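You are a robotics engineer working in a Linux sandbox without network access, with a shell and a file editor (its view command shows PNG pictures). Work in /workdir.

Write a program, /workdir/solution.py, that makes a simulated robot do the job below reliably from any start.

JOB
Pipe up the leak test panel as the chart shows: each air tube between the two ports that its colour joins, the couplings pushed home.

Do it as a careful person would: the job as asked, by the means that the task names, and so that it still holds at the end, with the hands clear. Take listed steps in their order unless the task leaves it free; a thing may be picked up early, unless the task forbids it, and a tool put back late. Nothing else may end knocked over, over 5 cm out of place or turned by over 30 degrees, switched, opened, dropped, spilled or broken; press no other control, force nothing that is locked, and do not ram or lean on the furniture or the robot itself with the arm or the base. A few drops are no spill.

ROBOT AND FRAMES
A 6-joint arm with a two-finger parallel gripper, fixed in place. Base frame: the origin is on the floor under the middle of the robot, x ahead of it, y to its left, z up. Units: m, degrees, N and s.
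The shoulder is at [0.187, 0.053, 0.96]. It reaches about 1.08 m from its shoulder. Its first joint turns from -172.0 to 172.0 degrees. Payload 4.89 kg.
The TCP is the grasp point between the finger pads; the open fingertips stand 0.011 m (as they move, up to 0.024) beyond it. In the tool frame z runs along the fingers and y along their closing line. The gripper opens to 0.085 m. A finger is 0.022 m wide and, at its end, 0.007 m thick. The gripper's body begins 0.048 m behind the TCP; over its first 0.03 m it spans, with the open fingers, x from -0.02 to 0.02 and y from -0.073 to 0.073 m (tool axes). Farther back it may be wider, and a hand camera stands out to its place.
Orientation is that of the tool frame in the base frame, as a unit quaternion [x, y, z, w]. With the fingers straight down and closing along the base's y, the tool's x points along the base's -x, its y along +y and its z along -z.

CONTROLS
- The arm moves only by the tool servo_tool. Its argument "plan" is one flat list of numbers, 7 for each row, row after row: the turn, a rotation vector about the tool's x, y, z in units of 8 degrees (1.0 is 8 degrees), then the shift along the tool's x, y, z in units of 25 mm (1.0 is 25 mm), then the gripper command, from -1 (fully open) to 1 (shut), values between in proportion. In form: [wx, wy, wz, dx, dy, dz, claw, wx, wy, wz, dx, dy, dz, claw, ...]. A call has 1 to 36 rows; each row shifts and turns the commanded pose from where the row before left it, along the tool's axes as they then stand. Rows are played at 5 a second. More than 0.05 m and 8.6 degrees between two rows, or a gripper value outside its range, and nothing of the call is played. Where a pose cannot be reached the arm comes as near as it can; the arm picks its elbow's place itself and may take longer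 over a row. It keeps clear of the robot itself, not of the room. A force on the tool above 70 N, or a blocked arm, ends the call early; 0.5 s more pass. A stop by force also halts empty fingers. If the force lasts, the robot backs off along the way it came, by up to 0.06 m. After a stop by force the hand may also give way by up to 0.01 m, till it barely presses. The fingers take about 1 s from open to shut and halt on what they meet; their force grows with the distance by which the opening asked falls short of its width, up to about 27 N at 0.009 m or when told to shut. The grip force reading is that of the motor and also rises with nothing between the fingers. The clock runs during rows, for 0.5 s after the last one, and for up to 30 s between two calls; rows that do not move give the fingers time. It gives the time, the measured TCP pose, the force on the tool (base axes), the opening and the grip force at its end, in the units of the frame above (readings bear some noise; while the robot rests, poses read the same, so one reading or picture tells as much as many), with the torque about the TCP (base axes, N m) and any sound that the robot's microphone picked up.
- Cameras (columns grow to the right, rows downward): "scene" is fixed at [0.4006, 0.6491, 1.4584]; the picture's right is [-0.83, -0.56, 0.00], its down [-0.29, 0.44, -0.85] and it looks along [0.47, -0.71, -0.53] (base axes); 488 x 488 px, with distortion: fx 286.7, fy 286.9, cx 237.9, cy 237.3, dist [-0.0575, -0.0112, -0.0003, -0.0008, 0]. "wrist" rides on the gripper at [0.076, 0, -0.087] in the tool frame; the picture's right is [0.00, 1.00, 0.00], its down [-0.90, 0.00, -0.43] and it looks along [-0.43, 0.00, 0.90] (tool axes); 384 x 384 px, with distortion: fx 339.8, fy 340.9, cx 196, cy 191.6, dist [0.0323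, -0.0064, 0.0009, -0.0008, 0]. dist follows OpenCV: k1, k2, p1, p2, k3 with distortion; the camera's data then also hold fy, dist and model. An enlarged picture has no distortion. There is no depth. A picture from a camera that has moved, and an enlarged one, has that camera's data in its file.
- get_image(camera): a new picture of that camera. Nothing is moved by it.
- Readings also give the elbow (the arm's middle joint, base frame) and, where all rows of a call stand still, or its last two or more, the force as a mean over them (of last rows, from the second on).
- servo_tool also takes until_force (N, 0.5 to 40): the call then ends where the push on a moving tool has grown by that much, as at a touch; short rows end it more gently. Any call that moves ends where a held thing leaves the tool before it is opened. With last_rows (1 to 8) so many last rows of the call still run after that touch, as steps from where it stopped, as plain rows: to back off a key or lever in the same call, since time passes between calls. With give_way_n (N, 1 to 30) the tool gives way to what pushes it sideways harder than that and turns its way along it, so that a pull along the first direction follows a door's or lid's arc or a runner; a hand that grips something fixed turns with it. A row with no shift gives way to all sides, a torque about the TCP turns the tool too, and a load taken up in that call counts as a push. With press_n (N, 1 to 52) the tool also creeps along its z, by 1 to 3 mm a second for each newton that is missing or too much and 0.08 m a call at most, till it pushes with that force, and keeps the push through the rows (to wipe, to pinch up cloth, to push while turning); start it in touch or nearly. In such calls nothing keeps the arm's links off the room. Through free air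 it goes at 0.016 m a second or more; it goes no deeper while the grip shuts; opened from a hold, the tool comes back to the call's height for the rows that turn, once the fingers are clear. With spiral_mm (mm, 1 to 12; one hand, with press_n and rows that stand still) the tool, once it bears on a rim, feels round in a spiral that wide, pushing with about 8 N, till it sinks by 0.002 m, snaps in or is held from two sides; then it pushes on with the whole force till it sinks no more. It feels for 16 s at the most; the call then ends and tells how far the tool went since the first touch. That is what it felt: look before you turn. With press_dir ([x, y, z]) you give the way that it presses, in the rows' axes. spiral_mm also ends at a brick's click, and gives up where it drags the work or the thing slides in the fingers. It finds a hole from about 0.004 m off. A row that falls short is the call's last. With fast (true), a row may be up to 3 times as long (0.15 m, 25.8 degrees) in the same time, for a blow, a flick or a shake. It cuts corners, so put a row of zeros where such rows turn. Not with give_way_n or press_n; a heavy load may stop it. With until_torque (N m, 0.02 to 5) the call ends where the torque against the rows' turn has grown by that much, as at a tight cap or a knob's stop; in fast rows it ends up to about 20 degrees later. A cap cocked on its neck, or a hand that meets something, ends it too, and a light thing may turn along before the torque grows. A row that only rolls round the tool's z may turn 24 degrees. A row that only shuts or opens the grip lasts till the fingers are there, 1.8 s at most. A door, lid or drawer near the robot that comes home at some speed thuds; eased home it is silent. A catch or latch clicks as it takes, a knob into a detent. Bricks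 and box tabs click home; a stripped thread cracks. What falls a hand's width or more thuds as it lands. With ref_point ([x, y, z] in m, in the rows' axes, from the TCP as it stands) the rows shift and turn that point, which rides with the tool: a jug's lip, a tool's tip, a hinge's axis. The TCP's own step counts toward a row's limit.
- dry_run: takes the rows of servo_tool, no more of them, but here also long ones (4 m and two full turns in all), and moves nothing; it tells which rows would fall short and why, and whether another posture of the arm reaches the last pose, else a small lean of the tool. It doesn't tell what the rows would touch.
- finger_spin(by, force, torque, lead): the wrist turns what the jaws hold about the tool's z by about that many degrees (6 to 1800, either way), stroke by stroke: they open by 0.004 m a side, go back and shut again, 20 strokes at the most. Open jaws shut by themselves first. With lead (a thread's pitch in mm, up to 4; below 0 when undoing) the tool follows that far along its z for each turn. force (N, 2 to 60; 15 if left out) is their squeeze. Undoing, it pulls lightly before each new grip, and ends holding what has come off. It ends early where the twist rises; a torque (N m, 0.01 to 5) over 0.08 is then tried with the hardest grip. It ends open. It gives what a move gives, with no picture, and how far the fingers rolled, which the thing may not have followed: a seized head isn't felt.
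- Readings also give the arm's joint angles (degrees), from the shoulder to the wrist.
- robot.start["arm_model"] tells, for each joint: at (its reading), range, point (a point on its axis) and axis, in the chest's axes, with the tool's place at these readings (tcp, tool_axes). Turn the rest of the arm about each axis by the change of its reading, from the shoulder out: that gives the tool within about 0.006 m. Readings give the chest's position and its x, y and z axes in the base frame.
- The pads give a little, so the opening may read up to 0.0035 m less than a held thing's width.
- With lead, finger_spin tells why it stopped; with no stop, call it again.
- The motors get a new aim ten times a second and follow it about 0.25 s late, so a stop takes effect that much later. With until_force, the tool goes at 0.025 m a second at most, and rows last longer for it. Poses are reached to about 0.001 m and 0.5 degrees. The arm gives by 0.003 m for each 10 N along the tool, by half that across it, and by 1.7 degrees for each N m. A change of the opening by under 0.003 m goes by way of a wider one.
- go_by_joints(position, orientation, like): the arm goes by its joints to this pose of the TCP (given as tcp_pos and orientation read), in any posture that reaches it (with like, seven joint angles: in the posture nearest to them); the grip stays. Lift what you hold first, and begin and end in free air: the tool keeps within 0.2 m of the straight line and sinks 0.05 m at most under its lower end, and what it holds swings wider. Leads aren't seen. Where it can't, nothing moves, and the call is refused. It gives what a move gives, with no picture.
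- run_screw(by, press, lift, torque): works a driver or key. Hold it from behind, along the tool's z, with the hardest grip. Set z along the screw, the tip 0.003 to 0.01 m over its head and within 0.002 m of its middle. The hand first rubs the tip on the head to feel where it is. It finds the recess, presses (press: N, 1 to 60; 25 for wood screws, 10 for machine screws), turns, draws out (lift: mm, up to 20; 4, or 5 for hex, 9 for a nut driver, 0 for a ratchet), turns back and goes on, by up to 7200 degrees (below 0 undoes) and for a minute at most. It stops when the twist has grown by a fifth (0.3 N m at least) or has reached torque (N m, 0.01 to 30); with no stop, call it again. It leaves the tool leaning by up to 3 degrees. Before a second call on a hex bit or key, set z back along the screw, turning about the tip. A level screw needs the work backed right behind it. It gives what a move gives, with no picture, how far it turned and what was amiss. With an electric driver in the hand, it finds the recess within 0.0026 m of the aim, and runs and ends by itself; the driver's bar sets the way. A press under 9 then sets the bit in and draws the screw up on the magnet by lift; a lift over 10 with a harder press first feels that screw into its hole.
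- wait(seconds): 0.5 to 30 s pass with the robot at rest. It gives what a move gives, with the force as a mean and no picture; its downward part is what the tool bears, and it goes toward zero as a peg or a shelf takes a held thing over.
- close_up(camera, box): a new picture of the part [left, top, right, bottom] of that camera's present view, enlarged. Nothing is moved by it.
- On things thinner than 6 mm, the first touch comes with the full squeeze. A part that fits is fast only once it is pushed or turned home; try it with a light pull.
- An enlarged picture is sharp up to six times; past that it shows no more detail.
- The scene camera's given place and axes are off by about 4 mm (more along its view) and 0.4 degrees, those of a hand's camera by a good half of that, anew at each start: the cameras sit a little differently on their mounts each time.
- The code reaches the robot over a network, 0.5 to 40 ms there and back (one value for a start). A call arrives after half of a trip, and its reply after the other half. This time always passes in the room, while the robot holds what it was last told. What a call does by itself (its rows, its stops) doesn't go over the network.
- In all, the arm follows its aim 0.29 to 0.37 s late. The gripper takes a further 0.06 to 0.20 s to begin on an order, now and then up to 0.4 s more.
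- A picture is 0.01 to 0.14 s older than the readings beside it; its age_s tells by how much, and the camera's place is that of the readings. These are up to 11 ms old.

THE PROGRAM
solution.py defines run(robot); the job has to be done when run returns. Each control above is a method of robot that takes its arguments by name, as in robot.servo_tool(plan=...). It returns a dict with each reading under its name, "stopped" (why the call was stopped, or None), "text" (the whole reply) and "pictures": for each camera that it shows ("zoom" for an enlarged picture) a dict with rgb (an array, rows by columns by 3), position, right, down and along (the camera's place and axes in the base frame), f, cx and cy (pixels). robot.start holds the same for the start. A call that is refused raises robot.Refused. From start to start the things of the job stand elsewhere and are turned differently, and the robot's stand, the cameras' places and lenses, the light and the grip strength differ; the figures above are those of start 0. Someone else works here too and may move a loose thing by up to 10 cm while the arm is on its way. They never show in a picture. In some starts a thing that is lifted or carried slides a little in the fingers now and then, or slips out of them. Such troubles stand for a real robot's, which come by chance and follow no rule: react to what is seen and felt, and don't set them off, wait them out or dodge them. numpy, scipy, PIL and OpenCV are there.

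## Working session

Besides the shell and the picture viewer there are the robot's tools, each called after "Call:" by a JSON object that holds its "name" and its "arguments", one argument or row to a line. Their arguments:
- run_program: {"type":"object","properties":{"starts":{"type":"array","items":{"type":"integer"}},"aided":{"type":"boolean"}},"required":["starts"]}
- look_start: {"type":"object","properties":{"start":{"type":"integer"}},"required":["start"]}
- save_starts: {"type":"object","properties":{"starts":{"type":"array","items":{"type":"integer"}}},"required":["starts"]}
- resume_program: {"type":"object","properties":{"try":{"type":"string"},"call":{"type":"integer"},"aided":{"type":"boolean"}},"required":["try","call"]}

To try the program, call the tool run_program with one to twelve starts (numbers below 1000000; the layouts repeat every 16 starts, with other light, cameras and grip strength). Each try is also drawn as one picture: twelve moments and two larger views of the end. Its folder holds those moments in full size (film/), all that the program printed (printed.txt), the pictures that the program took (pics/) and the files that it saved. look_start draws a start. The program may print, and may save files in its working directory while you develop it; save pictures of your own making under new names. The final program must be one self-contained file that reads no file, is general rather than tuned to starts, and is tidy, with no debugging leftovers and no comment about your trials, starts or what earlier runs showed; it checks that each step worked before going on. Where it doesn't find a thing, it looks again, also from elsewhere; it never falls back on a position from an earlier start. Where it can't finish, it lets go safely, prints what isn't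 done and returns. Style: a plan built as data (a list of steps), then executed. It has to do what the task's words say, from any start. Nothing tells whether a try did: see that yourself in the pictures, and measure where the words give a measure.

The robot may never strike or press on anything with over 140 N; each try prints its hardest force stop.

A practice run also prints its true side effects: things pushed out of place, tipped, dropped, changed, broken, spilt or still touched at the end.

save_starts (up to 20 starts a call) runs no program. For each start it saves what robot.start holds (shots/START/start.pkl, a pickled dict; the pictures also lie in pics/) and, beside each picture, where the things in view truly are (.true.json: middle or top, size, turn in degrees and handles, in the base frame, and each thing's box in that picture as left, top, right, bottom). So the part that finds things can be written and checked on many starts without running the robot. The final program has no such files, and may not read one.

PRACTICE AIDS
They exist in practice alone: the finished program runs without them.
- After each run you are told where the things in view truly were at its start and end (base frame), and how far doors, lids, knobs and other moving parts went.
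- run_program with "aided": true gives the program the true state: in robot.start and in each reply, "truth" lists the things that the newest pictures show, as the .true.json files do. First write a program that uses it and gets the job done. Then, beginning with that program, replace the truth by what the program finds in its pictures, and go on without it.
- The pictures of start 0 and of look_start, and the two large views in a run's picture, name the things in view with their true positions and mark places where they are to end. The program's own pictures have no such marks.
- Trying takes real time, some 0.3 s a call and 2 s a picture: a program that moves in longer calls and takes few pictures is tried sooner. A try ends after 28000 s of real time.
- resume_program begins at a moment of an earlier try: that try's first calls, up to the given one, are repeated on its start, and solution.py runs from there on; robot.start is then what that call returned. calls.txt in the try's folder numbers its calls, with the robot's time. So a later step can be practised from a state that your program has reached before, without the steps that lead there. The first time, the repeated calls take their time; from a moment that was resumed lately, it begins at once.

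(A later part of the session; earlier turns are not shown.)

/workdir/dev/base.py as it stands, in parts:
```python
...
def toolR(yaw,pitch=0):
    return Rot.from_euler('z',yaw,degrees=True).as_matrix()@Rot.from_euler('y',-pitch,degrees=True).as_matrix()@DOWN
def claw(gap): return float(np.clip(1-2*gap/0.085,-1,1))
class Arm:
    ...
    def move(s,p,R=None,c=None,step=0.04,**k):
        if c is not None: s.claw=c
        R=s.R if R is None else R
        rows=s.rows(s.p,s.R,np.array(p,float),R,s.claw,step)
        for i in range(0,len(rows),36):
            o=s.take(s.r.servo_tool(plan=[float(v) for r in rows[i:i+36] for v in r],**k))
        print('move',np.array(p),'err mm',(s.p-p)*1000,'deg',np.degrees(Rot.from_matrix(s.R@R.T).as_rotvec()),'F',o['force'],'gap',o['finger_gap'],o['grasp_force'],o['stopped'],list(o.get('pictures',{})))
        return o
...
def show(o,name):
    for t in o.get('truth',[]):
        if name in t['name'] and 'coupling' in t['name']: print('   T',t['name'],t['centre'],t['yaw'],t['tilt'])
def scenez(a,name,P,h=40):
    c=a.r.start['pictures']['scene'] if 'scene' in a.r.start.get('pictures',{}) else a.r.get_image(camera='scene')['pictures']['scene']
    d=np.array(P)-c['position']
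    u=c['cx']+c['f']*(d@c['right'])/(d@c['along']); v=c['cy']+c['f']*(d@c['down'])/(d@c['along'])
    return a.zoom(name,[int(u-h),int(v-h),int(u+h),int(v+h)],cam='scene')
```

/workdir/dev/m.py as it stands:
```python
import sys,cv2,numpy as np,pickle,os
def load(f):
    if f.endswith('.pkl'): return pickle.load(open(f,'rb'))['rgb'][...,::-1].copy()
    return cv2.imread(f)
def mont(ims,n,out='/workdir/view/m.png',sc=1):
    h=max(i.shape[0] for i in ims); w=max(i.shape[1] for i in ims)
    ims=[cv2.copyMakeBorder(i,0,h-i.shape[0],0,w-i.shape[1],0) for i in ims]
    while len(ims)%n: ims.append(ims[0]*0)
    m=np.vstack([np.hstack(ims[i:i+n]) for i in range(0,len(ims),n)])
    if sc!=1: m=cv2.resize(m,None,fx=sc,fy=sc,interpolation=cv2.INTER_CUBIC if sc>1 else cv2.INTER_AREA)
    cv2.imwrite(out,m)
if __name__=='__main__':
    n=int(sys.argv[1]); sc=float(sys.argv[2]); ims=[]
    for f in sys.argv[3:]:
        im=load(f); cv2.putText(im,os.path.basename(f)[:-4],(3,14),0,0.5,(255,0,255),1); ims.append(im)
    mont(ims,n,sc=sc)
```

```bash
cd /workdir; head -60 runs/005_start0/printed.txt | cut -c1-170 | grep -v -e ^chest -e ^elbow -e ^joint; python3 dev/m.py 5 0.8 runs/005_start0/*.pkl
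```

```text
move [ 0.7006 -0.404   0.8228] err mm [0.9164 1.1    0.3746] deg [0.1905 0.1679 0.2622] F [0.2, 0.0, -0.8] gap 0.0297 0.1 None []
move [ 0.7006 -0.404   0.8228] err mm [-0.5836 -0.8    -0.3254] deg [-0.1906 -0.1896 -0.2623] F [-0.8, 0.2, 0.1] gap 0.0297 0.1 None []
move [ 0.7006 -0.404   0.8228] err mm [ 0.4164 -0.3    -0.1254] deg [ 0.149   0.0547 -0.2084] F [0.8, -0.8, 0.4] gap 0.0297 0.1 None []
move [ 0.7006 -0.404   0.8228] err mm [ 0.3164 -0.4    -0.1254] deg [0.1905 0.0547 0.2622] F [0.0, 0.4, 0.4] gap 0.0297 0.0 None []
move [ 0.7006 -0.404   0.7748] err mm [-0.3836  1.1     0.4746] deg [-0.1906 -0.1896 -0.2623] F [-1.0, 0.3, -0.2] gap 0.0297 0.1 None []
move [ 0.7006 -0.404   0.7748] err mm [ 0.1164  0.     -0.1254] deg [-0.167  -0.1896  0.3218] F [-0.6, 0.0, 0.4] gap 0.0297 0.0 None []
move [ 0.7006 -0.404   0.7608] err mm [-0.3836 -1.      4.7746] deg [ 0.0359  0.3944 -0.2264] F [0.1, -0.5, 0.4] gap 0.0297 0.0 stopped in row 13: the force on the tool c
time_s: 10.4
tcp_pos: [0.7002, -0.405, 0.7656]
orientation: [0.002, 0.988, 0.0, 0.153]
force: [0.1, -0.5, 0.4]
wrist_torque: [0.01, 0.02, 0.03]
finger_gap: 0.0297
grasp_force: 0.0
stopped in row 13: the force on the tool changed by as much as was asked; the commanded pose now lies on the row's line, as far along as the tool got [ 0.7076 -0.405   0.
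move [ 0.7002 -0.405   0.7671] err mm [-0.2  0.  -0.1] deg [-0.2085 -0.3028 -0.1491] F [0.6, 0.9, -0.1] gap 0.0297 0.1 None []
[ 0.7074 -0.405   0.7442]
move [ 0.7   -0.405  0.767] err mm [ 0.   0.  -0.1] deg [0. 0. 0.] F [-0.4, 0.3, -1.1] gap 0.014 26.4 None []
   T orange coupling [0.712, -0.358, 0.747] -90.0 90
   T orange coupling [0.712, -0.405, 0.747] -90.0 90
move [ 0.7    -0.405   0.8069] err mm [ 0.2 -0.4  0.5] deg [0.2857 0.0547 0.3932] F [0.7, -0.6, -0.2] gap 0.014 26.9 None []
   T orange coupling [0.712, -0.356, 0.747] -90.0 90
   T orange coupling [0.712, -0.405, 0.788] -90.0 90
off [ 0.0118  0.     -0.0194]
move [ 0.7367 -0.4052  0.806 ] err mm [-0.4 -0.8 -0.8] deg [ 0.0359  0.3944 -0.2264] F [0.9, 0.8, 0.0] gap 0.014 26.5 None []
move [ 0.7367 -0.4052  0.806 ] err mm [-0.   1.   0.1] deg [-0.2085 -0.4159 -0.1491] F [0.3, 0.1, 0.3] gap 0.014 27.0 None []
   T orange coupling [0.717, -0.352, 0.747] -80.0 90
   T orange coupling [0.748, -0.404, 0.786] -90.0 90
move [ 0.7377 -0.4052  0.806 ] err mm [-0.3 -0.3  0. ] deg [-0.0538  0.3944  0.3396] F [0.3, -0.2, 0.2] gap 0.014 26.4 None []
0 [ 0.7374 -0.4055  0.806 ] [-0.01, 0.02, 0.01] [] []
move [ 0.7387 -0.4052  0.806 ] err mm [ 0.2 -0.7  0. ] deg [ 0.2621 -0.0584 -0.1904] F [-0.1, -0.1, 0.3] gap 0.014 27.1 None []
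1 [ 0.7389 -0.4059  0.806 ] [-0.01, 0.02, 0.0] [] []
move [ 0.7397 -0.4052  0.806 ] err mm [0.7 0.3 0.8] deg [-0.2085 -0.3028 -0.1491] F [0.2, -0.1, 0.1] gap 0.014 27.1 None []
2 [ 0.7404 -0.4049  0.8068] [0.0, 0.03, 0.02] [] []
move [ 0.7407 -0.4052  0.806 ] err mm [-0.2  0.5 -0.2] deg [ 0.3036 -0.0584  0.28  ] F [-0.5, 0.7, 0.5] gap 0.014 27.4 None []
3 [ 0.7405 -0.4047  0.8058] [0.0, -0.01, -0.03] [] []
move [ 0.7417 -0.4052  0.806 ] err mm [-0.   0.3 -0.2] deg [-0.4348  0.1679 -0.1849] F [0.0, -0.6, 0.5] gap 0.014 26.7 None []
4 [ 0.7417 -0.4049  0.8058] [-0.01, -0.05, 0.02] [] []
move [ 0.7427 -0.4052  0.806 ] err mm [-0.  -0.8 -0.2] deg [0.2084 0.0547 0.149 ] F [-0.5, -0.9, 1.0] gap 0.014 26.1 None []
5 [ 0.7427 -0.406   0.8058] [-0.03, -0.02, -0.03] [] []
move [ 0.7437 -0.4052  0.806 ] err mm [-0.6 -0.7 -0.2] deg [0.1132 0.0547 0.0179] F [-2.7, -1.9, 2.1] gap 0.014 26.5 None []
6 [ 0.7431 -0.4059  0.8058] [-0.04, 0.04, -0.09] [] []
move [ 0.7447 -0.4052  0.806 ] err mm [-0.2 -0.3  0. ] deg [-0.4346 -0.0584 -0.1848] F [-3.2, -3.6, -0.5] gap 0.014 26.9 None []
7 [ 0.7445 -0.4055  0.806 ] [-0.07, 0.06, -0.09] [] []
move [ 0.7457 -0.4052  0.806 ] err mm [-1.1 -0.4  0. ] deg [-0.0952  0.0547 -0.1311] F [-4.4, -6.1, 0.3] gap 0.014 27.0 None []
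8 [ 0.7446 -0.4056  0.806 ] [-0.09, 0.08, -0.17] [] []
move [ 0.7467 -0.4052  0.806 ] err mm [ 0.4 -0.5  0.3] deg [-0.0952  0.1679 -0.1311] F [-5.1, -6.0, -2.3] gap 0.014 26.8 None []
9 [ 0.7471 -0.4057  0.8063] [-0.17, 0.12, -0.2] [] []
move [ 0.7477 -0.4052  0.806 ] err mm [-0.5 -0.5  0.2] deg [-0.0952  0.1679 -0.1311] F [-4.8, -5.5, 0.0] gap 0.014 27.2 None []
10 [ 0.7472 -0.4057  0.8062] [-0.12, 0.14, -0.12] [] []
move [ 0.7487 -0.4052  0.806 ] err mm [-0.5 -0.4  0.1] deg [-0.1905  0.1679 -0.2622] F [-7.0, -6.7, -0.4] gap 0.014 26.8 None []
11 [ 0.7482 -0.4056  0.8061] [-0.14, 0.18, -0.24] [] []
move [ 0.7497 -0.4052  0.806 ] err mm [-0.8 -0.6  0. ] deg [0.3395 0.1679 0.0538] F [-9.6, -9.7, -0.8] gap 0.014 26.4 None []
12 [ 0.7489 -0.4058  0.806 ] [-0.22, 0.24, -0.29] [] []
move [ 0.7507 -0.4052  0.806 ] err mm [-0.8 -0.5 -0.1] deg [ 0.0179 -0.1896 -0.1132] F [-12.8, -9.8, -1.3] gap 0.014 26.8 None []
```

View /workdir/view/m.png

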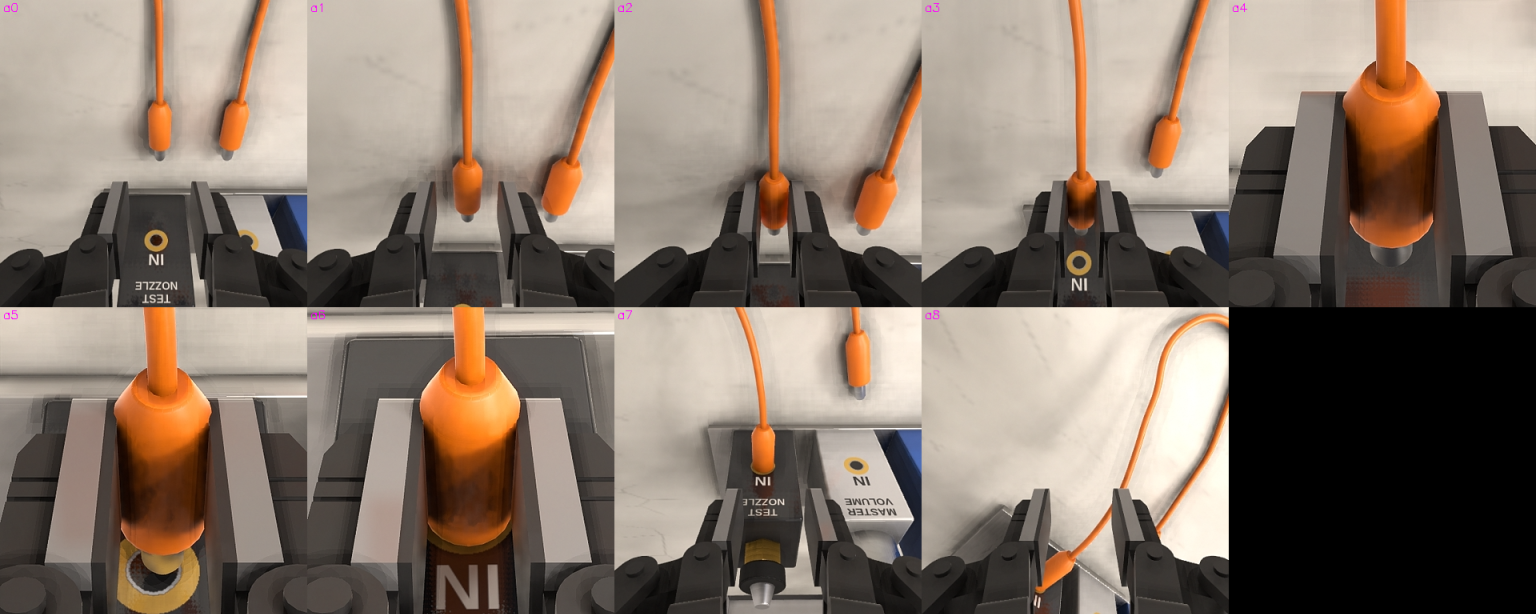

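```bash
cd /workdir; cat dev/base.py > solution.py; cat >> solution.py <<'E'
def run(robot):
    a=Arm(robot)
    R=toolR(-20,18)
    def tcp(G,R): return np.array(G)-0.024*R[:,2]
    c=np.array([0.632,0.239,0.7442])-0.004*np.array([np.cos(-0.35),np.sin(-0.35),0])
    a.move(tcp(c+[0,0,0.04],R),R,c=claw(0.03))
    a.move(tcp(c,R),R,step=0.01)
    a.move(a.p,c=1)
    R=toolR(0,18)
    i=0
    for G in [c+[0,0,0.06],[0.66,0.15,0.80],[0.68,0.043,0.80],[0.74,0.043,0.785],[0.68,0.043,0.80],[0.68,-0.1,0.80],[0.74,-0.1,0.785],[0.65,-0.1,0.86],[0.62,0.0,0.94],[0.60,0.2,1.05],[0.66,0.25,0.90],[0.74,0.25,0.785]]:
        a.move(tcp(G,R),R,step=0.015)
        show(scenez(a,'s%02d'%i,[G[0]-0.06,G[1]+0.03,(G[2]+0.74)/2],60),'red'); i+=1
E
```

```text
(no output)
```

Call:
{"name": "run_program", "arguments": {
  "starts": [0],
  "aided": true
}}

```text
start 0: the program ran to its end; ended at 35 s after 27 calls; force stops 0; side effects: lp red tube b is still touched; picture: runs/006_start0/film.png
truly, at the start (base frame, m): blue air tube middle [0.606, 0.112, 0.743]; blue coupling middle [0.694, 0.173, 0.747], turned -68.0 degrees; blue coupling middle [0.711, 0.13, 0.747], turned -68.0 degrees; black air tube middle [0.627, -0.091, 0.744]; red air tube middle [0.542, 0.295, 0.743]; red coupling middle [0.647, 0.282, 0.747], turned -110.0 degrees; red coupling middle [0.632, 0.239, 0.747], turned -110.0 degrees; green air tube middle [0.524, -0.207, 0.745]; green coupling middle [0.625, -0.171, 0.747], turned -80.0 degrees; green coupling middle [0.63, -0.217, 0.747], turned -83.0 degrees; yellow air tube middle [0.603, -0.025, 0.745]; yellow coupling middle [0.678, 0.05, 0.747], turned -57.0 degrees; yellow coupling middle [0.703, 0.009, 0.747], turned -61.0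 degrees; orange air tube middle [0.608, -0.382, 0.743]; orange coupling middle [0.712, -0.358, 0.747], turned -90.0 degrees; orange coupling middle [0.712, -0.404, 0.747], turned -90.0 degrees
truly, at the end (base frame, m): blue air tube middle [0.606, 0.111, 0.743]; blue coupling middle [0.694, 0.173, 0.747], turned -64.0 degrees; blue coupling middle [0.711, 0.13, 0.747], turned -68.0 degrees; red air tube middle [0.652, 0.283, 0.752]; red coupling middle [0.615, 0.194, 0.747], turned 147.0 degrees; red coupling middle [0.744, 0.25, 0.786], turned -90.0 degrees; green air tube middle [0.524, -0.207, 0.745]; purple air tube middle [0.611, -0.172, 0.743]
 [0.6164 0.5    0.4746] deg [-0.2623 -0.1896  0.1906] F [0.3, -0.3, 0.8] gap 0.0139 26.4 None []
   T red coupling [0.65, 0.283, 0.747] -63.0 90
   T red coupling [0.664, 0.15, 0.803] -90.0 90
move [0.6726 0.043  0.8228] err mm [-0.1836  0.4     0.2746] deg [-0.0358  0.0547  0.2263] F [0.0, 0.3, -0.5] gap 0.0139 26.9 None []
   T red coupling [0.646, 0.269, 0.747] -30.0 90
   T red coupling [0.683, 0.043, 0.802] -90.0 90
move [0.7326 0.043  0.8078] err mm [-0.9836 -1.3    -0.6254] deg [ 0.0538  0.0547 -0.3395] F [0.8, -0.5, -0.1] gap 0.0139 26.5 None []
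   T red coupling [0.646, 0.261, 0.747] -20.0 90
   T red coupling [0.742, 0.042, 0.786] -90.0 90
move [0.6726 0.043  0.8228] err mm [0.0164 1.1    0.0746] deg [-0.0358  0.0547  0.2263] F [0.5, 0.4, 0.1] gap 0.0139 27.3 None []
   T red coupling [0.644, 0.254, 0.747] -30.0 90
   T red coupling [0.683, 0.044, 0.802] -90.0 90
move [ 0.6726 -0.1     0.8228] err mm [0.0164 0.5    0.7746] deg [ 0.149  -0.0584 -0.2084] F [0.3, -1.1, -0.3] gap 0.0139 26.9 None []
   T red coupling [0.629, 0.169, 0.747] -15.0 90
   T red coupling [0.684, -0.1, 0.802] -90.0 90
move [ 0.7326 -0.1     0.8078] err mm [-0.0836 -0.5    -0.2254] deg [-0.2621 -0.0584  0.1904] F [-0.2, -0.2, 0.1] gap 0.0139 27.2 None []
   T red coupling [0.627, 0.165, 0.747] -9.0 88
   T red coupling [0.744, -0.101, 0.786] -90.0 90
move [ 0.6426 -0.1     0.8828] err mm [ 0.3164  0.3    -0.1254] deg [ 0.0538  0.0547 -0.3395] F [0.5, 0.8, 0.3] gap 0.0139 26.3 None []
   T red coupling [0.622, 0.16, 0.748] -7.0 87
   T red coupling [0.654, -0.1, 0.861] -90.0 90
move [0.6126 0.     0.9628] err mm [-0.5836 -0.2    -0.4254] deg [0.4527 0.1679 0.0717] F [-0.2, 0.8, -0.7] gap 0.0139 27.0 None []
   T red coupling [0.622, 0.16, 0.748] -7.0 87
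   T red coupling [0.623, 0.0, 0.941] -90.0 90
move [0.5926 0.2    1.0728] err mm [-0.6836  0.6    -1.4254] deg [-0.1311 -0.0584  0.0952] F [0.4, 0.0, 0.1] gap 0.0139 26.6 None []
   T red coupling [0.584, 0.208, 0.76] 49.0 36
   T red coupling [0.603, 0.201, 1.05] -90.0 90
move [0.6526 0.25   0.9228] err mm [-0.3836 -1.5     0.6746] deg [-0.2442 -0.0584  0.0773] F [0.0, -0.2, -0.5] gap 0.0139 26.7 None []
   T red coupling [0.6, 0.217, 0.749] -91.0 73
   T red coupling [0.663, 0.248, 0.902] -90.0 90
move [0.7326 0.25   0.8078] err mm [ 0.6164  0.4    -0.0254] deg [-0.1311 -0.0584  0.0952] F [0.1, 0.4, 0.5] gap 0.0139 27.3 None []
   T red coupling [0.615, 0.194, 0.747] 147.0 90
   T red coupling [0.744, 0.25, 0.786] -90.0 90
```

```bash
cd /workdir; python3 dev/m.py 4 0.75 runs/006_start0/*.pkl
```

```text
(no output)
```

View /workdir/view/m.png

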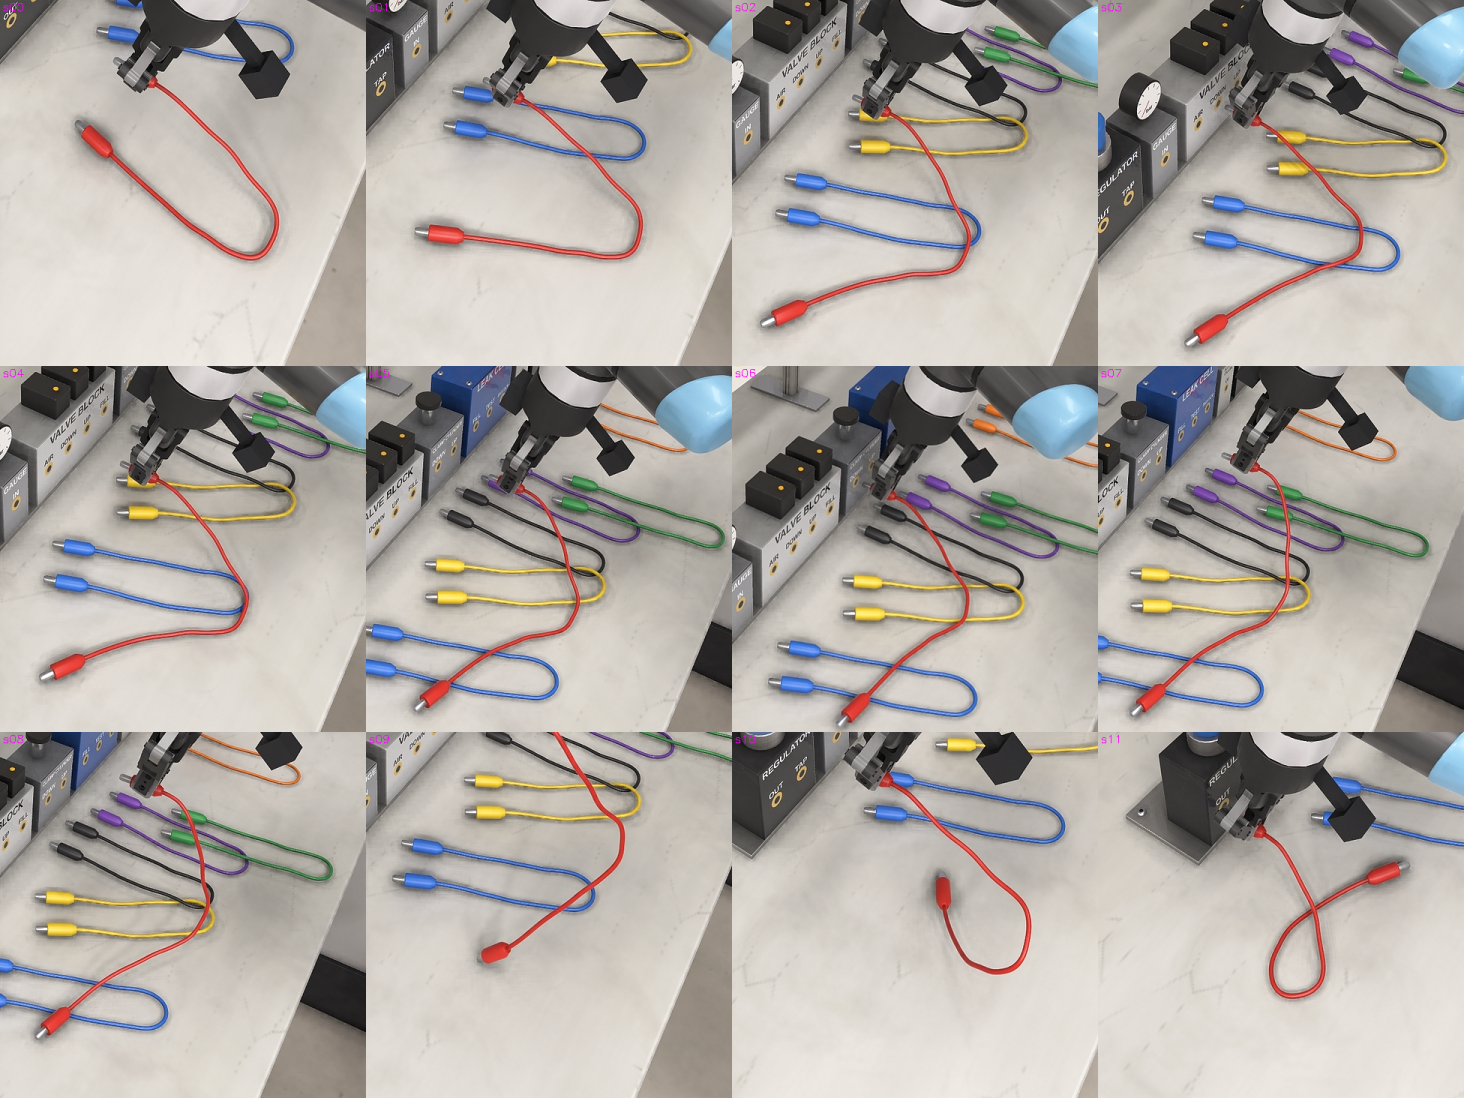

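```bash
cd /workdir; mkdir -p src; cat > src/00_head.py <<'E'
"""Pipe up the leak test panel: read the chart, then plug each air tube into its two ports.

Once the panel is found, all places are in the panel frame: the origin lies on the table under the
middle of the row of ports, x points into the panel, y to the left and z up.
"""
from dataclasses import dataclass

import cv2
import numpy as np
from scipy.ndimage import map_coordinates
from scipy.optimize import least_squares
from scipy.spatial import cKDTree
from scipy.spatial.transform import Rotation

COLOURS = ("red", "orange", "yellow", "green", "blue", "purple", "black")
HUES = (1, 24, 47, 128, 218, 274)

# The parts (m).
RING_DIAMETER = 0.016
PORT_HEIGHT = 0.046
BODY_RADIUS = 0.007
BODY_LENGTH = 0.033
TAPER_LENGTH = 0.006
TAIL_RADIUS = 0.004
SPIGOT_LENGTH = 0.012

# The hand (m).
MAX_GAP = 0.085
FINGER_REACH = 0.0235
FINGER_WIDTH = 0.022
FINGER_THICKNESS = 0.007
CAMERA_PLACE = np.array([0.076, 0.0, -0.087 - FINGER_REACH])
CAMERA_LEAN = 25.5

X, Y, Z = np.eye(3)


class Trouble(Exception):
    """Something that keeps the job from going on."""


def unit(v):
    return v / np.linalg.norm(v, axis=-1, keepdims=True)


def turn(axis, degrees):
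    return Rotation.from_rotvec(np.radians(degrees) * axis).as_matrix()


def hand_axes(yaw, pitch):
    """Tool axes with the fingers pointing down, swung forward by pitch, facing along yaw."""
    return turn(Z, yaw) @ turn(Y, 180 - pitch)


def heading(v):
    return np.degrees(np.arctan2(v[1], v[0]))


def wrap(degrees):
    return (degrees + 180) % 360 - 180


E
cat > src/10_view.py <<'E'
# ---------------------------------------------------------------- pictures

class View:
    """A white-balanced picture with its camera."""

    def __init__(self, picture, place, axes, gains=None):
        rgb = np.asarray(picture["rgb"], np.float32)
        self.gains = self.white_balance(rgb) if gains is None else gains
        self.rgb = rgb * self.gains
        self.place, self.axes = place, axes
        self.f = np.array([picture["f"], picture.get("fy", picture["f"])], float)
        self.centre = np.array([picture["cx"], picture["cy"]], float)
        self.dist = np.array(picture.get("dist", np.zeros(5)), float)

    @staticmethod
    def white_balance(rgb):
        pixels = rgb[::3, ::3].reshape(-1, 3)
        top, low = pixels.max(1), pixels.min(1)
        grey = pixels[(top > 70) & (top < 245) & (top - low < 0.25 * top)]
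        if len(grey) < 100:
            return np.ones(3, np.float32)
        return 1 / np.median(grey / grey.mean(1, keepdims=True), axis=0)

    def project(self, points):
        q = (np.asarray(points) - self.place) @ self.axes
        xy = q[..., :2] / np.maximum(q[..., 2:], 1e-3)
        if self.dist.any():
            k1, k2, p1, p2 = self.dist[:4]
            xy = np.clip(xy, -1.2, 1.2)
            r2 = (xy ** 2).sum(-1, keepdims=True)
            xy = xy * (1 + k1 * r2 + k2 * r2 ** 2 + 2 * (xy @ [p2, p1])[..., None]) + r2 * [p2, p1]
        return xy * self.f + self.centre

    def normalise(self, pixels):
        matrix = np.array([[self.f[0], 0, self.centre[0]], [0, self.f[1], self.centre[1]], [0, 0, 1]])
        return cv2.undistortPoints(np.reshape(pixels, (-1, 1, 2)).astype(float), matrix, self.dist)[:, 0]


E
cat > src/20_arm.py <<'E'
# ---------------------------------------------------------------- the arm

class Arm:
    """Moves the point between the fingertips, and takes pictures, in the working frame."""

    def __init__(self, robot):
        self.robot = robot
        self.origin, self.frame = np.zeros(3), np.eye(3)
        self.mount = np.zeros(6)
        self.gains = None
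        self.gap = MAX_GAP
        self.read(robot.start)
        self.aim = (self.tip, self.axes)

    def read(self, reply):
        self.reply = reply
        self.axes = self.frame.T @ Rotation.from_quat(reply["orientation"]).as_matrix()
        self.tip = (np.array(reply["tcp_pos"]) - self.origin) @ self.frame + FINGER_REACH * self.axes[:, 2]
        self.force = np.array(reply["force"]) @ self.frame
        return reply

    def set_frame(self, origin, axes):
        """Go on in a new frame, given in the present one."""
        self.aim = ((self.aim[0] - origin) @ axes, axes.T @ self.aim[1])
        self.origin, self.frame = self.origin + self.frame @ origin, self.frame @ axes
        self.read(self.reply)

    def rows(self, poses, step, swing=7.5):
        """Servo rows from the present aim through the poses, each with the aim that it leaves."""
        claw = float(np.clip(1 - 2 * self.gap / MAX_GAP, -1, 1))
        tip, axes = self.aim
        rows = []
        for goal, goal_axes in poses:
            shift = goal - tip
            spin = Rotation.from_matrix(axes.T @ goal_axes).as_rotvec()
            count = int(np.ceil(max(1, np.linalg.norm(shift) / step, np.degrees(np.linalg.norm(spin)) / swing)))
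            for _ in range(count):
                new_axes = axes @ Rotation.from_rotvec(spin / count).as_matrix()
                tcp_shift = shift / count - FINGER_REACH * (new_axes[:, 2] - axes[:, 2])
                row = [*(np.degrees(spin) / count / 8), *(tcp_shift @ axes / 0.025), claw]
                tip, axes = tip + shift / count, new_axes
                rows.append(([float(v) for v in row], (tip, axes)))
        return rows

    def follow(self, poses, step=0.035, gap=None, **options):
        """Go through the poses; tell whether the way was run to its end."""
        if gap is not None:
            self.gap = gap
        rows = self.rows(poses, step)
        for first in range(0, len(rows), 36):
            part = rows[first:first + 36]
            self.read(self.robot.servo_tool(plan=[v for row, _ in part for v in row], **options))
            self.aim = part[-1][1]
            if self.reply["stopped"]:
                self.aim = (self.tip, self.axes)
                return False
        return True

    def move(self, tip, axes=None, **options):
        return self.follow([(np.asarray(tip, float), self.aim[1] if axes is None else axes)], **options)

    def face(self, target, distance, yaw, pitch):
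        """Bring the target into the middle of the hand camera's view."""
        axes = hand_axes(yaw, pitch)
        sight = hand_axes(yaw, pitch + CAMERA_LEAN)[:, 2]
        return self.move(target - distance * sight - axes @ CAMERA_PLACE, axes)

    def look(self, box=None):
        if box is None:
            picture = self.robot.get_image(camera="wrist")["pictures"]["wrist"]
        else:
            picture = self.robot.close_up(camera="wrist", box=[int(v) for v in box])["pictures"]["zoom"]
        axes = self.frame.T @ np.column_stack([picture["right"], picture["down"], picture["along"]])
        place = (np.array(picture["position"]) - self.origin) @ self.frame + axes @ self.mount[:3]
        return View(picture, place, axes @ Rotation.from_rotvec(self.mount[3:]).as_matrix(), self.gains)


E
cat > src/30_panel.py <<'E'
# ---------------------------------------------------------------- the panel

@dataclass
class Ring:
    """A port's brass ring in one view: its middle and its diameter as tangents of the view angle."""
    view: View
    xy: np.ndarray
    size: float

    @property
    def ray(self):
        return self.view.axes @ [*self.xy, 1]

    @property
    def rough_place(self):
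        return self.view.place + self.ray * RING_DIAMETER / self.size


def find_rings(view):
    """Whole brass rings with a dark hole in the middle."""
    scale = 3
    rgb = cv2.resize(cv2.GaussianBlur(view.rgb, (0, 0), 0.6), None, fx=scale, fy=scale,
                     interpolation=cv2.INTER_CUBIC)
    brass = (rgb[..., 0] + rgb[..., 1]) / 2 - rgb[..., 2]
    found = []
    for level in (15, 22, 30, 40, 52, 66):
        contours, tree = cv2.findContours((brass > level).astype(np.uint8), cv2.RETR_CCOMP, cv2.CHAIN_APPROX_NONE)
        for hole, (_, _, _, parent) in zip(contours, tree[0] if contours else []):
            if parent < 0 or len(hole) < 16:
                continue
            outline = contours[parent]
            (u, v), widths, _ = cv2.fitEllipse(outline)
            area, width = cv2.contourArea(outline), max(widths)
            if not (abs(area / (np.pi / 4 * widths[0] * widths[1] + 1e-9) - 1) < 0.012
                    and area > 0.955 * cv2.contourArea(cv2.convexHull(outline))
                    and min(widths) > 0.4 * width and 0.12 < cv2.contourArea(hole) / area < 0.6
                    and np.hypot(*(hole[:, 0].mean(0) - (u, v))) < 0.06 * width):
                continue
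            band = np.round((u, v) + 0.78 * (outline[:, 0] - (u, v))).astype(int)
            r, g, b = np.median(rgb[band[:, 1], band[:, 0]], axis=0)
            if 0.4 * (r - b) < g - b < 0.9 * (r - b) and rgb[int(v), int(u), 0] < 0.7 * r:
                found.append((abs(level / ((r + g) / 2 - b) - 0.5), np.array([u, v]), width, outline))
    rings, taken = [], []
    for _, middle, width, outline in sorted(found, key=lambda item: item[0]):
        if all(np.hypot(*(middle - other)) > width for other in taken):
            taken.append(middle)
            points = view.normalise((outline[:, 0] + 0.5) / scale - 0.5)
            xy, widths, _ = cv2.fitEllipse((1000 * points).astype(np.float32))
            height = np.ptp(points[:, 1]) * 1000
            rings.append(Ring(view, np.array(xy) / 1000, widths[0] * widths[1] / height / 1000))
    return rings


class PortRow:
    """The level row of ports, fitted together with the hand camera's mounting error."""

    def __init__(self, rings):
        height = np.median([ring.rough_place[2] for ring in rings])
        places = np.array([r.view.place + r.ray * (height - r.view.place[2]) / r.ray[2] for r in rings])
        self.point = places.mean(0)
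        inward = np.cross(np.linalg.svd(places - self.point)[2][0], Z)
        self.yaw = heading(inward * np.sign(inward @ rings[0].ray))
        self.stations = np.zeros(0)
        self.mount = np.zeros(6)
        self.sightings = []

    def at(self, station):
        return self.point + station * turn(Z, self.yaw)[:, 1]

    def add(self, rings, tolerance):
        """Match the rings that lie on the row with known ports, or take them as new ones."""
        along = turn(Z, self.yaw)[:, 1]
        for ring in rings:
            (depth, station), *_ = np.linalg.lstsq(np.column_stack([ring.ray, -along]),
                                                   self.point - ring.view.place, rcond=None)
            miss = np.linalg.norm(ring.view.place + depth * ring.ray - self.at(station))
            if miss > tolerance or abs(depth * ring.size / RING_DIAMETER - 1) > 0.25:
                continue
            if not np.any(np.abs(self.stations - station) < RING_DIAMETER):
                self.stations = np.append(self.stations, station)
            self.sightings.append((int(np.argmin(np.abs(self.stations - station))), ring))
        if self.sightings:
            self.fit()

    def fit(self):
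        index = np.array([i for i, _ in self.sightings])
        rings = [ring for _, ring in self.sightings]
        places, axes = np.array([r.view.place for r in rings]), np.array([r.view.axes for r in rings])
        xy, sizes = np.array([r.xy for r in rings]), np.array([r.size for r in rings])
        point, inward = self.point, turn(Z, self.yaw)[:, 0]

        def errors(v):
            self.mount, self.point, self.yaw, self.stations = v[:6], point + v[6] * inward + v[7] * Z, v[8], v[9:]
            q = np.einsum("ni,nij->nj", self.at(self.stations[index, None]) - places, axes) - v[:3]
            q = q @ Rotation.from_rotvec(v[3:6]).as_matrix()
            return np.concatenate([(q[:, :2] / q[:, 2:] - xy).ravel() / 0.0007, v[:3] / 0.0025, v[3:6] / 0.005,
                                   (q[:, 2] * sizes / RING_DIAMETER - 1) / 0.1])

        start = np.concatenate([self.mount, [0, 0, self.yaw], self.stations])
        best = least_squares(errors, start, loss="soft_l1", x_scale="jac")
        self.error = np.median(np.abs(errors(best.x)[:xy.size]))


def spot_panel(arm):
    """Look round for a few ports in a row, and return a rough fit of it."""
    for pitch, radius in ((28, 0.45), (40, 0.52), (15, 0.45)):
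        for yaw in (0, 30, -30, -60, 60, 90, 0, -90):
            arm.move(turn(Z, yaw) @ [radius, 0, 1.06], hand_axes(yaw, pitch))
            rings = find_rings(arm.look((86, 86, 298, 298)))
            if len(rings) < 3:
                continue
            rough = PortRow(rings)
            arm.face(rough.point, 0.36, rough.yaw, 28)
            rings = find_rings(arm.look((52, 52, 332, 332)))
            if len(rings) >= 3:
                row = PortRow(rings)
                row.add(rings, 0.01)
                if len(row.stations) >= 3:
                    return row
    raise Trouble("the panel was not found")


def survey_panel(arm):
    """Measure all ports, switch the arm to the panel frame and return their y, left to right."""
    row = spot_panel(arm)
    for side in (1, -1):
        for _ in range(8):
            end = side * np.max(side * row.stations)
            arm.face(row.at(end), 0.30, row.yaw, 28)
            row.add(find_rings(arm.look()), 0.012)
            if np.max(side * row.stations) < side * end + RING_DIAMETER:
                break
    slants = ((30, 30), (-35, 12), (0, 38), (35, 12), (-35, 32), (35, 32), (0, 8), (-30, 28))
    for distance in (0.25, 0.29):
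        ends = row.stations.min() + 0.03, row.stations.max() - 0.03
        for station, (yaw, pitch) in zip(np.linspace(*ends, len(slants)), slants):
            arm.face(row.at(station), distance, row.yaw - yaw, pitch)
            row.add(find_rings(arm.look((52, 52, 332, 332))), 0.008)
        seen = np.bincount([i for i, _ in row.sightings]) >= 2
        if seen.sum() == 2 * len(COLOURS):
            stations = np.sort(row.stations[seen])[::-1]
            middle = (stations[0] + stations[-1]) / 2
            arm.mount = row.mount
            arm.set_frame(row.at(middle) - PORT_HEIGHT * Z, turn(Z, row.yaw))
            print("row", row.error, len(row.sightings), arm.origin, row.yaw, row.mount * 1000, np.diff(stations) * 1000)  # DEV
            return stations - middle
    raise Trouble(f"{seen.sum()} ports were found, not {2 * len(COLOURS)}")


E
cat > dev/log.py <<'E'
import pickle, time
np.set_printoptions(precision=4,suppress=True,linewidth=200)
_look=Arm.look
_n=[0]
TAG=['']
def look(self,box=None):
    v=_look(self,box)
    _n[0]+=1; v.n=_n[0]
    import sys
    who=TAG[0] or sys._getframe(1).f_code.co_name
    ok,png=cv2.imencode('.png',np.round(v.rgb/v.gains).astype(np.uint8))
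    pickle.dump(dict(png=png,gains=v.gains,place=v.place,axes=v.axes,f=v.f,centre=v.centre,dist=v.dist,tip=self.tip,hand=self.axes,gap=self.reply['finger_gap'],origin=self.origin,frame=self.frame,truth=getattr(self.robot,'last_truth',None)),open('v%03d_%s.pkl'%(_n[0],who.strip('<>')),'wb'))
    return v
Arm.look=look
class Spy:
    def __init__(s,r): s._r=r; s.start=r.start; s.Refused=r.Refused; s.last_truth=None
    def __getattr__(s,k):
        f=getattr(s._r,k)
        def g(**a):
            o=f(**a)
            if 'truth' in o: s.last_truth=o['truth']
            return o
        return g
E
cat src/00_head.py src/10_view.py src/20_arm.py src/30_panel.py dev/log.py > solution.py; cat >> solution.py <<'E'
def run(robot):
    arm=Arm(Spy(robot))
    ports=survey_panel(arm)
    TAG[0]='chart'
    arm.move([-0.30,0,0.33],hand_axes(0,55))
    arm.look()
    arm.look((0,90,200,290)); arm.look((184,90,384,290))
    TAG[0]='over'
    for y in np.linspace(-0.42,0.42,7):
        arm.face(np.array([-0.13,y,0]),0.34,0,-12)
        arm.look()
    for y in (ports[0],ports[-1]):
        for p in (15,20,25,30):
            rows=arm.rows([(np.array([-0.008,y,0.044]),hand_axes(0,p))],1,90)
            o=robot.dry_run(plan=[v for r,_ in rows for v in r])
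            print(round(y,2),p,{k:v for k,v in o.items() if k not in('truth','text')},file=open('dry.txt','a'))
E
```

```text
(no output)
```

Call:
{"name": "run_program", "arguments": {
  "starts": [10,14],
  "aided": true
}}

```text
start 10: the program ran to its end; ended at 53 s after 62 calls; force stops 0; side effects: none; picture: runs/007_start10/film.png
truly, at the start (base frame, m): blue air tube middle [0.404, 0.598, 0.743]; blue coupling middle [0.452, 0.693, 0.747], turned -39.0 degrees; blue coupling middle [0.488, 0.664, 0.747], turned -39.0 degrees; black air tube middle [0.506, 0.439, 0.743]; black coupling middle [0.571, 0.524, 0.747], turned -50.0 degrees; black coupling middle [0.601, 0.488, 0.747], turned -50.0 degrees; red air tube middle [0.282, 0.61, 0.743]; red coupling middle [0.354, 0.688, 0.747], turned -56.0 degrees; red coupling middle [0.38, 0.65, 0.747], turned -56.0 degrees; green air tube middle [0.669, 0.344, 0.743]; green coupling middle [0.68, 0.45, 0.747], turned -18.0 degrees; green coupling middle [0.723, 0.436, 0.747], turned -18.0 degrees; yellow air tube middle [0.438, 0.478, 0.743]; yellow coupling middle [0.5, 0.565, 0.747], turned -48.0 degrees; yellow coupling middle [0.53, 0.531, 0.747], turned -48.0 degrees; orange air tube middle [0.767, 0.255, 0.744]
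truly, at the end (base frame, m): blue air tube middle [0.404, 0.598, 0.743]; blue coupling middle [0.452, 0.693, 0.747], turned -39.0 degrees; blue coupling middle [0.488, 0.664, 0.747], turned -39.0 degrees; black air tube middle [0.506, 0.439, 0.743]; black coupling middle [0.571, 0.524, 0.747], turned -50.0 degrees; black coupling middle [0.601, 0.488, 0.747], turned -50.0 degrees; red air tube middle [0.282, 0.61, 0.743]; red coupling middle [0.354, 0.688, 0.747], turned -56.0 degrees; red coupling middle [0.38, 0.65, 0.747], turned -56.0 degrees; green air tube middle [0.669, 0.344, 0.743]; green coupling middle [0.68, 0.45, 0.747], turned -18.0 degrees; green coupling middle [0.723, 0.436, 0.747], turned -18.0 degrees; yellow air tube middle [0.438, 0.478, 0.743]; yellow coupling middle [0.5, 0.565, 0.747], turned -48.0 degrees; yellow coupling middle [0.53, 0.531, 0.747], turned -48.0 degrees; orange air tube middle [0.767, 0.255, 0.744]
row 0.35094176812630784 59 [0.6753 0.5618 0.7415] 44.98928267054116 [ 0.3806 -1.0454  0.4619 -0.8167 -3.5417  3.5053] [-39.9933 -62.1091 -61.9455 -40.0399 -39.9762 -39.9261 -61.9876 -39.8232 -62.1548 -39.9857 -40.0567 -62.0246 -62.0156]

start 14: the program ran to its end; ended at 50 s after 58 calls; force stops 0; side effects: none; picture: runs/007_start14/film.png
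truly, at the start (base frame, m): blue air tube middle [0.754, 0.092, 0.743]; blue coupling middle [0.861, 0.086, 0.747], turned -105.0 degrees; blue coupling middle [0.848, 0.042, 0.747], turned -105.0 degrees; black air tube middle [0.711, -0.122, 0.743]; black coupling middle [0.812, -0.114, 0.747], turned -98.0 degrees; black coupling middle [0.817, -0.146, 0.747], turned -94.0 degrees; red air tube middle [0.769, 0.189, 0.743]; red coupling middle [0.87, 0.223, 0.747], turned -84.0 degrees; red coupling middle [0.875, 0.177, 0.747], turned -84.0 degrees; green air tube middle [0.731, -0.228, 0.743]; green coupling middle [0.837, -0.218, 0.747], turned -97.0 degrees; green coupling middle [0.832, -0.264, 0.747], turned -97.0 degrees; yellow air tube middle [0.775, -0.112, 0.746]; yellow coupling middle [0.869, -0.062, 0.747], turned -77.0 degrees; yellow coupling middle [0.881, -0.107, 0.747], turned -74.0 degrees; orange air tube middle [0.639, -0.397, 0.744]
truly, at the end (base frame, m): blue air tube middle [0.754, 0.092, 0.743]; blue coupling middle [0.861, 0.086, 0.747], turned -105.0 degrees; blue coupling middle [0.848, 0.042, 0.747], turned -105.0 degrees; black air tube middle [0.711, -0.122, 0.743]; black coupling middle [0.812, -0.114, 0.747], turned -98.0 degrees; black coupling middle [0.817, -0.146, 0.747], turned -94.0 degrees; red air tube middle [0.769, 0.189, 0.743]; red coupling middle [0.87, 0.223, 0.747], turned -84.0 degrees; red coupling middle [0.875, 0.177, 0.747], turned -84.0 degrees; green air tube middle [0.731, -0.228, 0.743]; green coupling middle [0.837, -0.218, 0.747], turned -97.0 degrees; green coupling middle [0.832, -0.264, 0.747], turned -97.0 degrees; yellow air tube middle [0.775, -0.112, 0.746]; yellow coupling middle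 [0.869, -0.062, 0.747], turned -77.0 degrees; yellow coupling middle [0.881, -0.107, 0.747], turned -74.0 degrees; orange air tube middle [0.639, -0.397, 0.744]
row 0.33677349936299095 55 [ 0.9251 -0.13    0.7417] -0.0004760845813111727 [ 0.8564  2.1618 -0.0008  0.9074 -0.8249 -1.0468] [-39.7703 -62.114  -62.0585 -39.9839 -40.0105 -40.0018 -61.9407 -39.9402 -62.1791 -40.0176 -40.0037 -62.0154 -62.0586]
```

```bash
cd /workdir; cat runs/007_start1*/dry.txt | cut -c1-300; cat > dev/m.py <<'E'
import sys,cv2,numpy as np,pickle,os
def load(f):
    if f.endswith('.pkl'):
        d=pickle.load(open(f,'rb'))
        return (d['rgb'] if 'rgb' in d else cv2.imdecode(d['png'],1))[...,::-1].copy()
    return cv2.imread(f)
def mont(ims,n,out='/workdir/view/m.png',sc=1):
    h=max(i.shape[0] for i in ims); w=max(i.shape[1] for i in ims)
    ims=[cv2.copyMakeBorder(i,0,h-i.shape[0],0,w-i.shape[1],0) for i in ims]
    while len(ims)%n: ims.append(ims[0]*0)
    m=np.vstack([np.hstack(ims[i:i+n]) for i in range(0,len(ims),n)])
    if sc!=1: m=cv2.resize(m,None,fx=sc,fy=sc,interpolation=cv2.INTER_CUBIC if sc>1 else cv2.INTER_AREA)
    cv2.imwrite(out,m)
if __name__=='__main__':
    n=int(sys.argv[1]); sc=float(sys.argv[2]); ims=[]
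    for f in sys.argv[3:]:
        im=load(f); cv2.putText(im,os.path.basename(f)[:-4],(3,16),0,0.6,(255,0,255),2); ims.append(im)
    mont(ims,n,sc=sc)
E
ls runs/007_start14; python3 dev/m.py 5 0.75 runs/007_start14/*chart.pkl runs/007_start14/*over.pkl
```

```text
0.33 15 {'stopped': None, 'every row is in reach': '', 'pictures': {}}
0.33 20 {'stopped': None, 'every row is in reach': '', 'pictures': {}}
0.33 25 {'stopped': None, 'every row is in reach': '', 'pictures': {}}
0.33 30 {'stopped': None, 'every row is in reach': '', 'pictures': {}}
-0.33 15 {'stopped': None, 'every row is in reach': '', 'pictures': {}}
-0.33 20 {'stopped': None, 'every row is in reach': '', 'pictures': {}}
-0.33 25 {'stopped': None, 'every row is in reach': '', 'pictures': {}}
-0.33 30 {'stopped': None, 'every row is in reach': '', 'pictures': {}}
0.33 15 {'stopped': None, 'every row is in reach': '', 'pictures': {}}
0.33 20 {'stopped': None, 'every row is in reach': '', 'pictures': {}}
0.33 25 {'stopped': None, 'every row is in reach': '', 'pictures': {}}
0.33 30 {'stopped': None, 'every row is in reach': '', 'pictures': {}}
-0.33 15 {'stopped': None, 'every row is in reach': '', 'pictures': {}}
-0.33 20 {'stopped': None, 'every row is in reach': '', 'pictures': {}}
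-0.33 25 {'stopped': None, 'every row is in reach': '', 'pictures': {}}
-0.33 30 {'stopped': None, 'every row is in reach': '', 'pictures': {}}
calls.txt
dry.txt
film
film.png
pics
printed.txt
solution.py
v001_spot_panel.pkl
v002_spot_panel.pkl
v003_survey_panel.pkl
v004_survey_panel.pkl
v005_survey_panel.pkl
v006_survey_panel.pkl
v007_survey_panel.pkl
v008_survey_panel.pkl
v009_survey_panel.pkl
v010_survey_panel.pkl
v011_survey_panel.pkl
v012_survey_panel.pkl
v013_survey_panel.pkl
v014_survey_panel.pkl
v015_survey_panel.pkl
v016_survey_panel.pkl
v017_chart.pkl
v018_chart.pkl
v019_chart.pkl
v020_over.pkl
v021_over.pkl
v022_over.pkl
v023_over.pkl
v024_over.pkl
v025_over.pkl
v026_over.pkl
```

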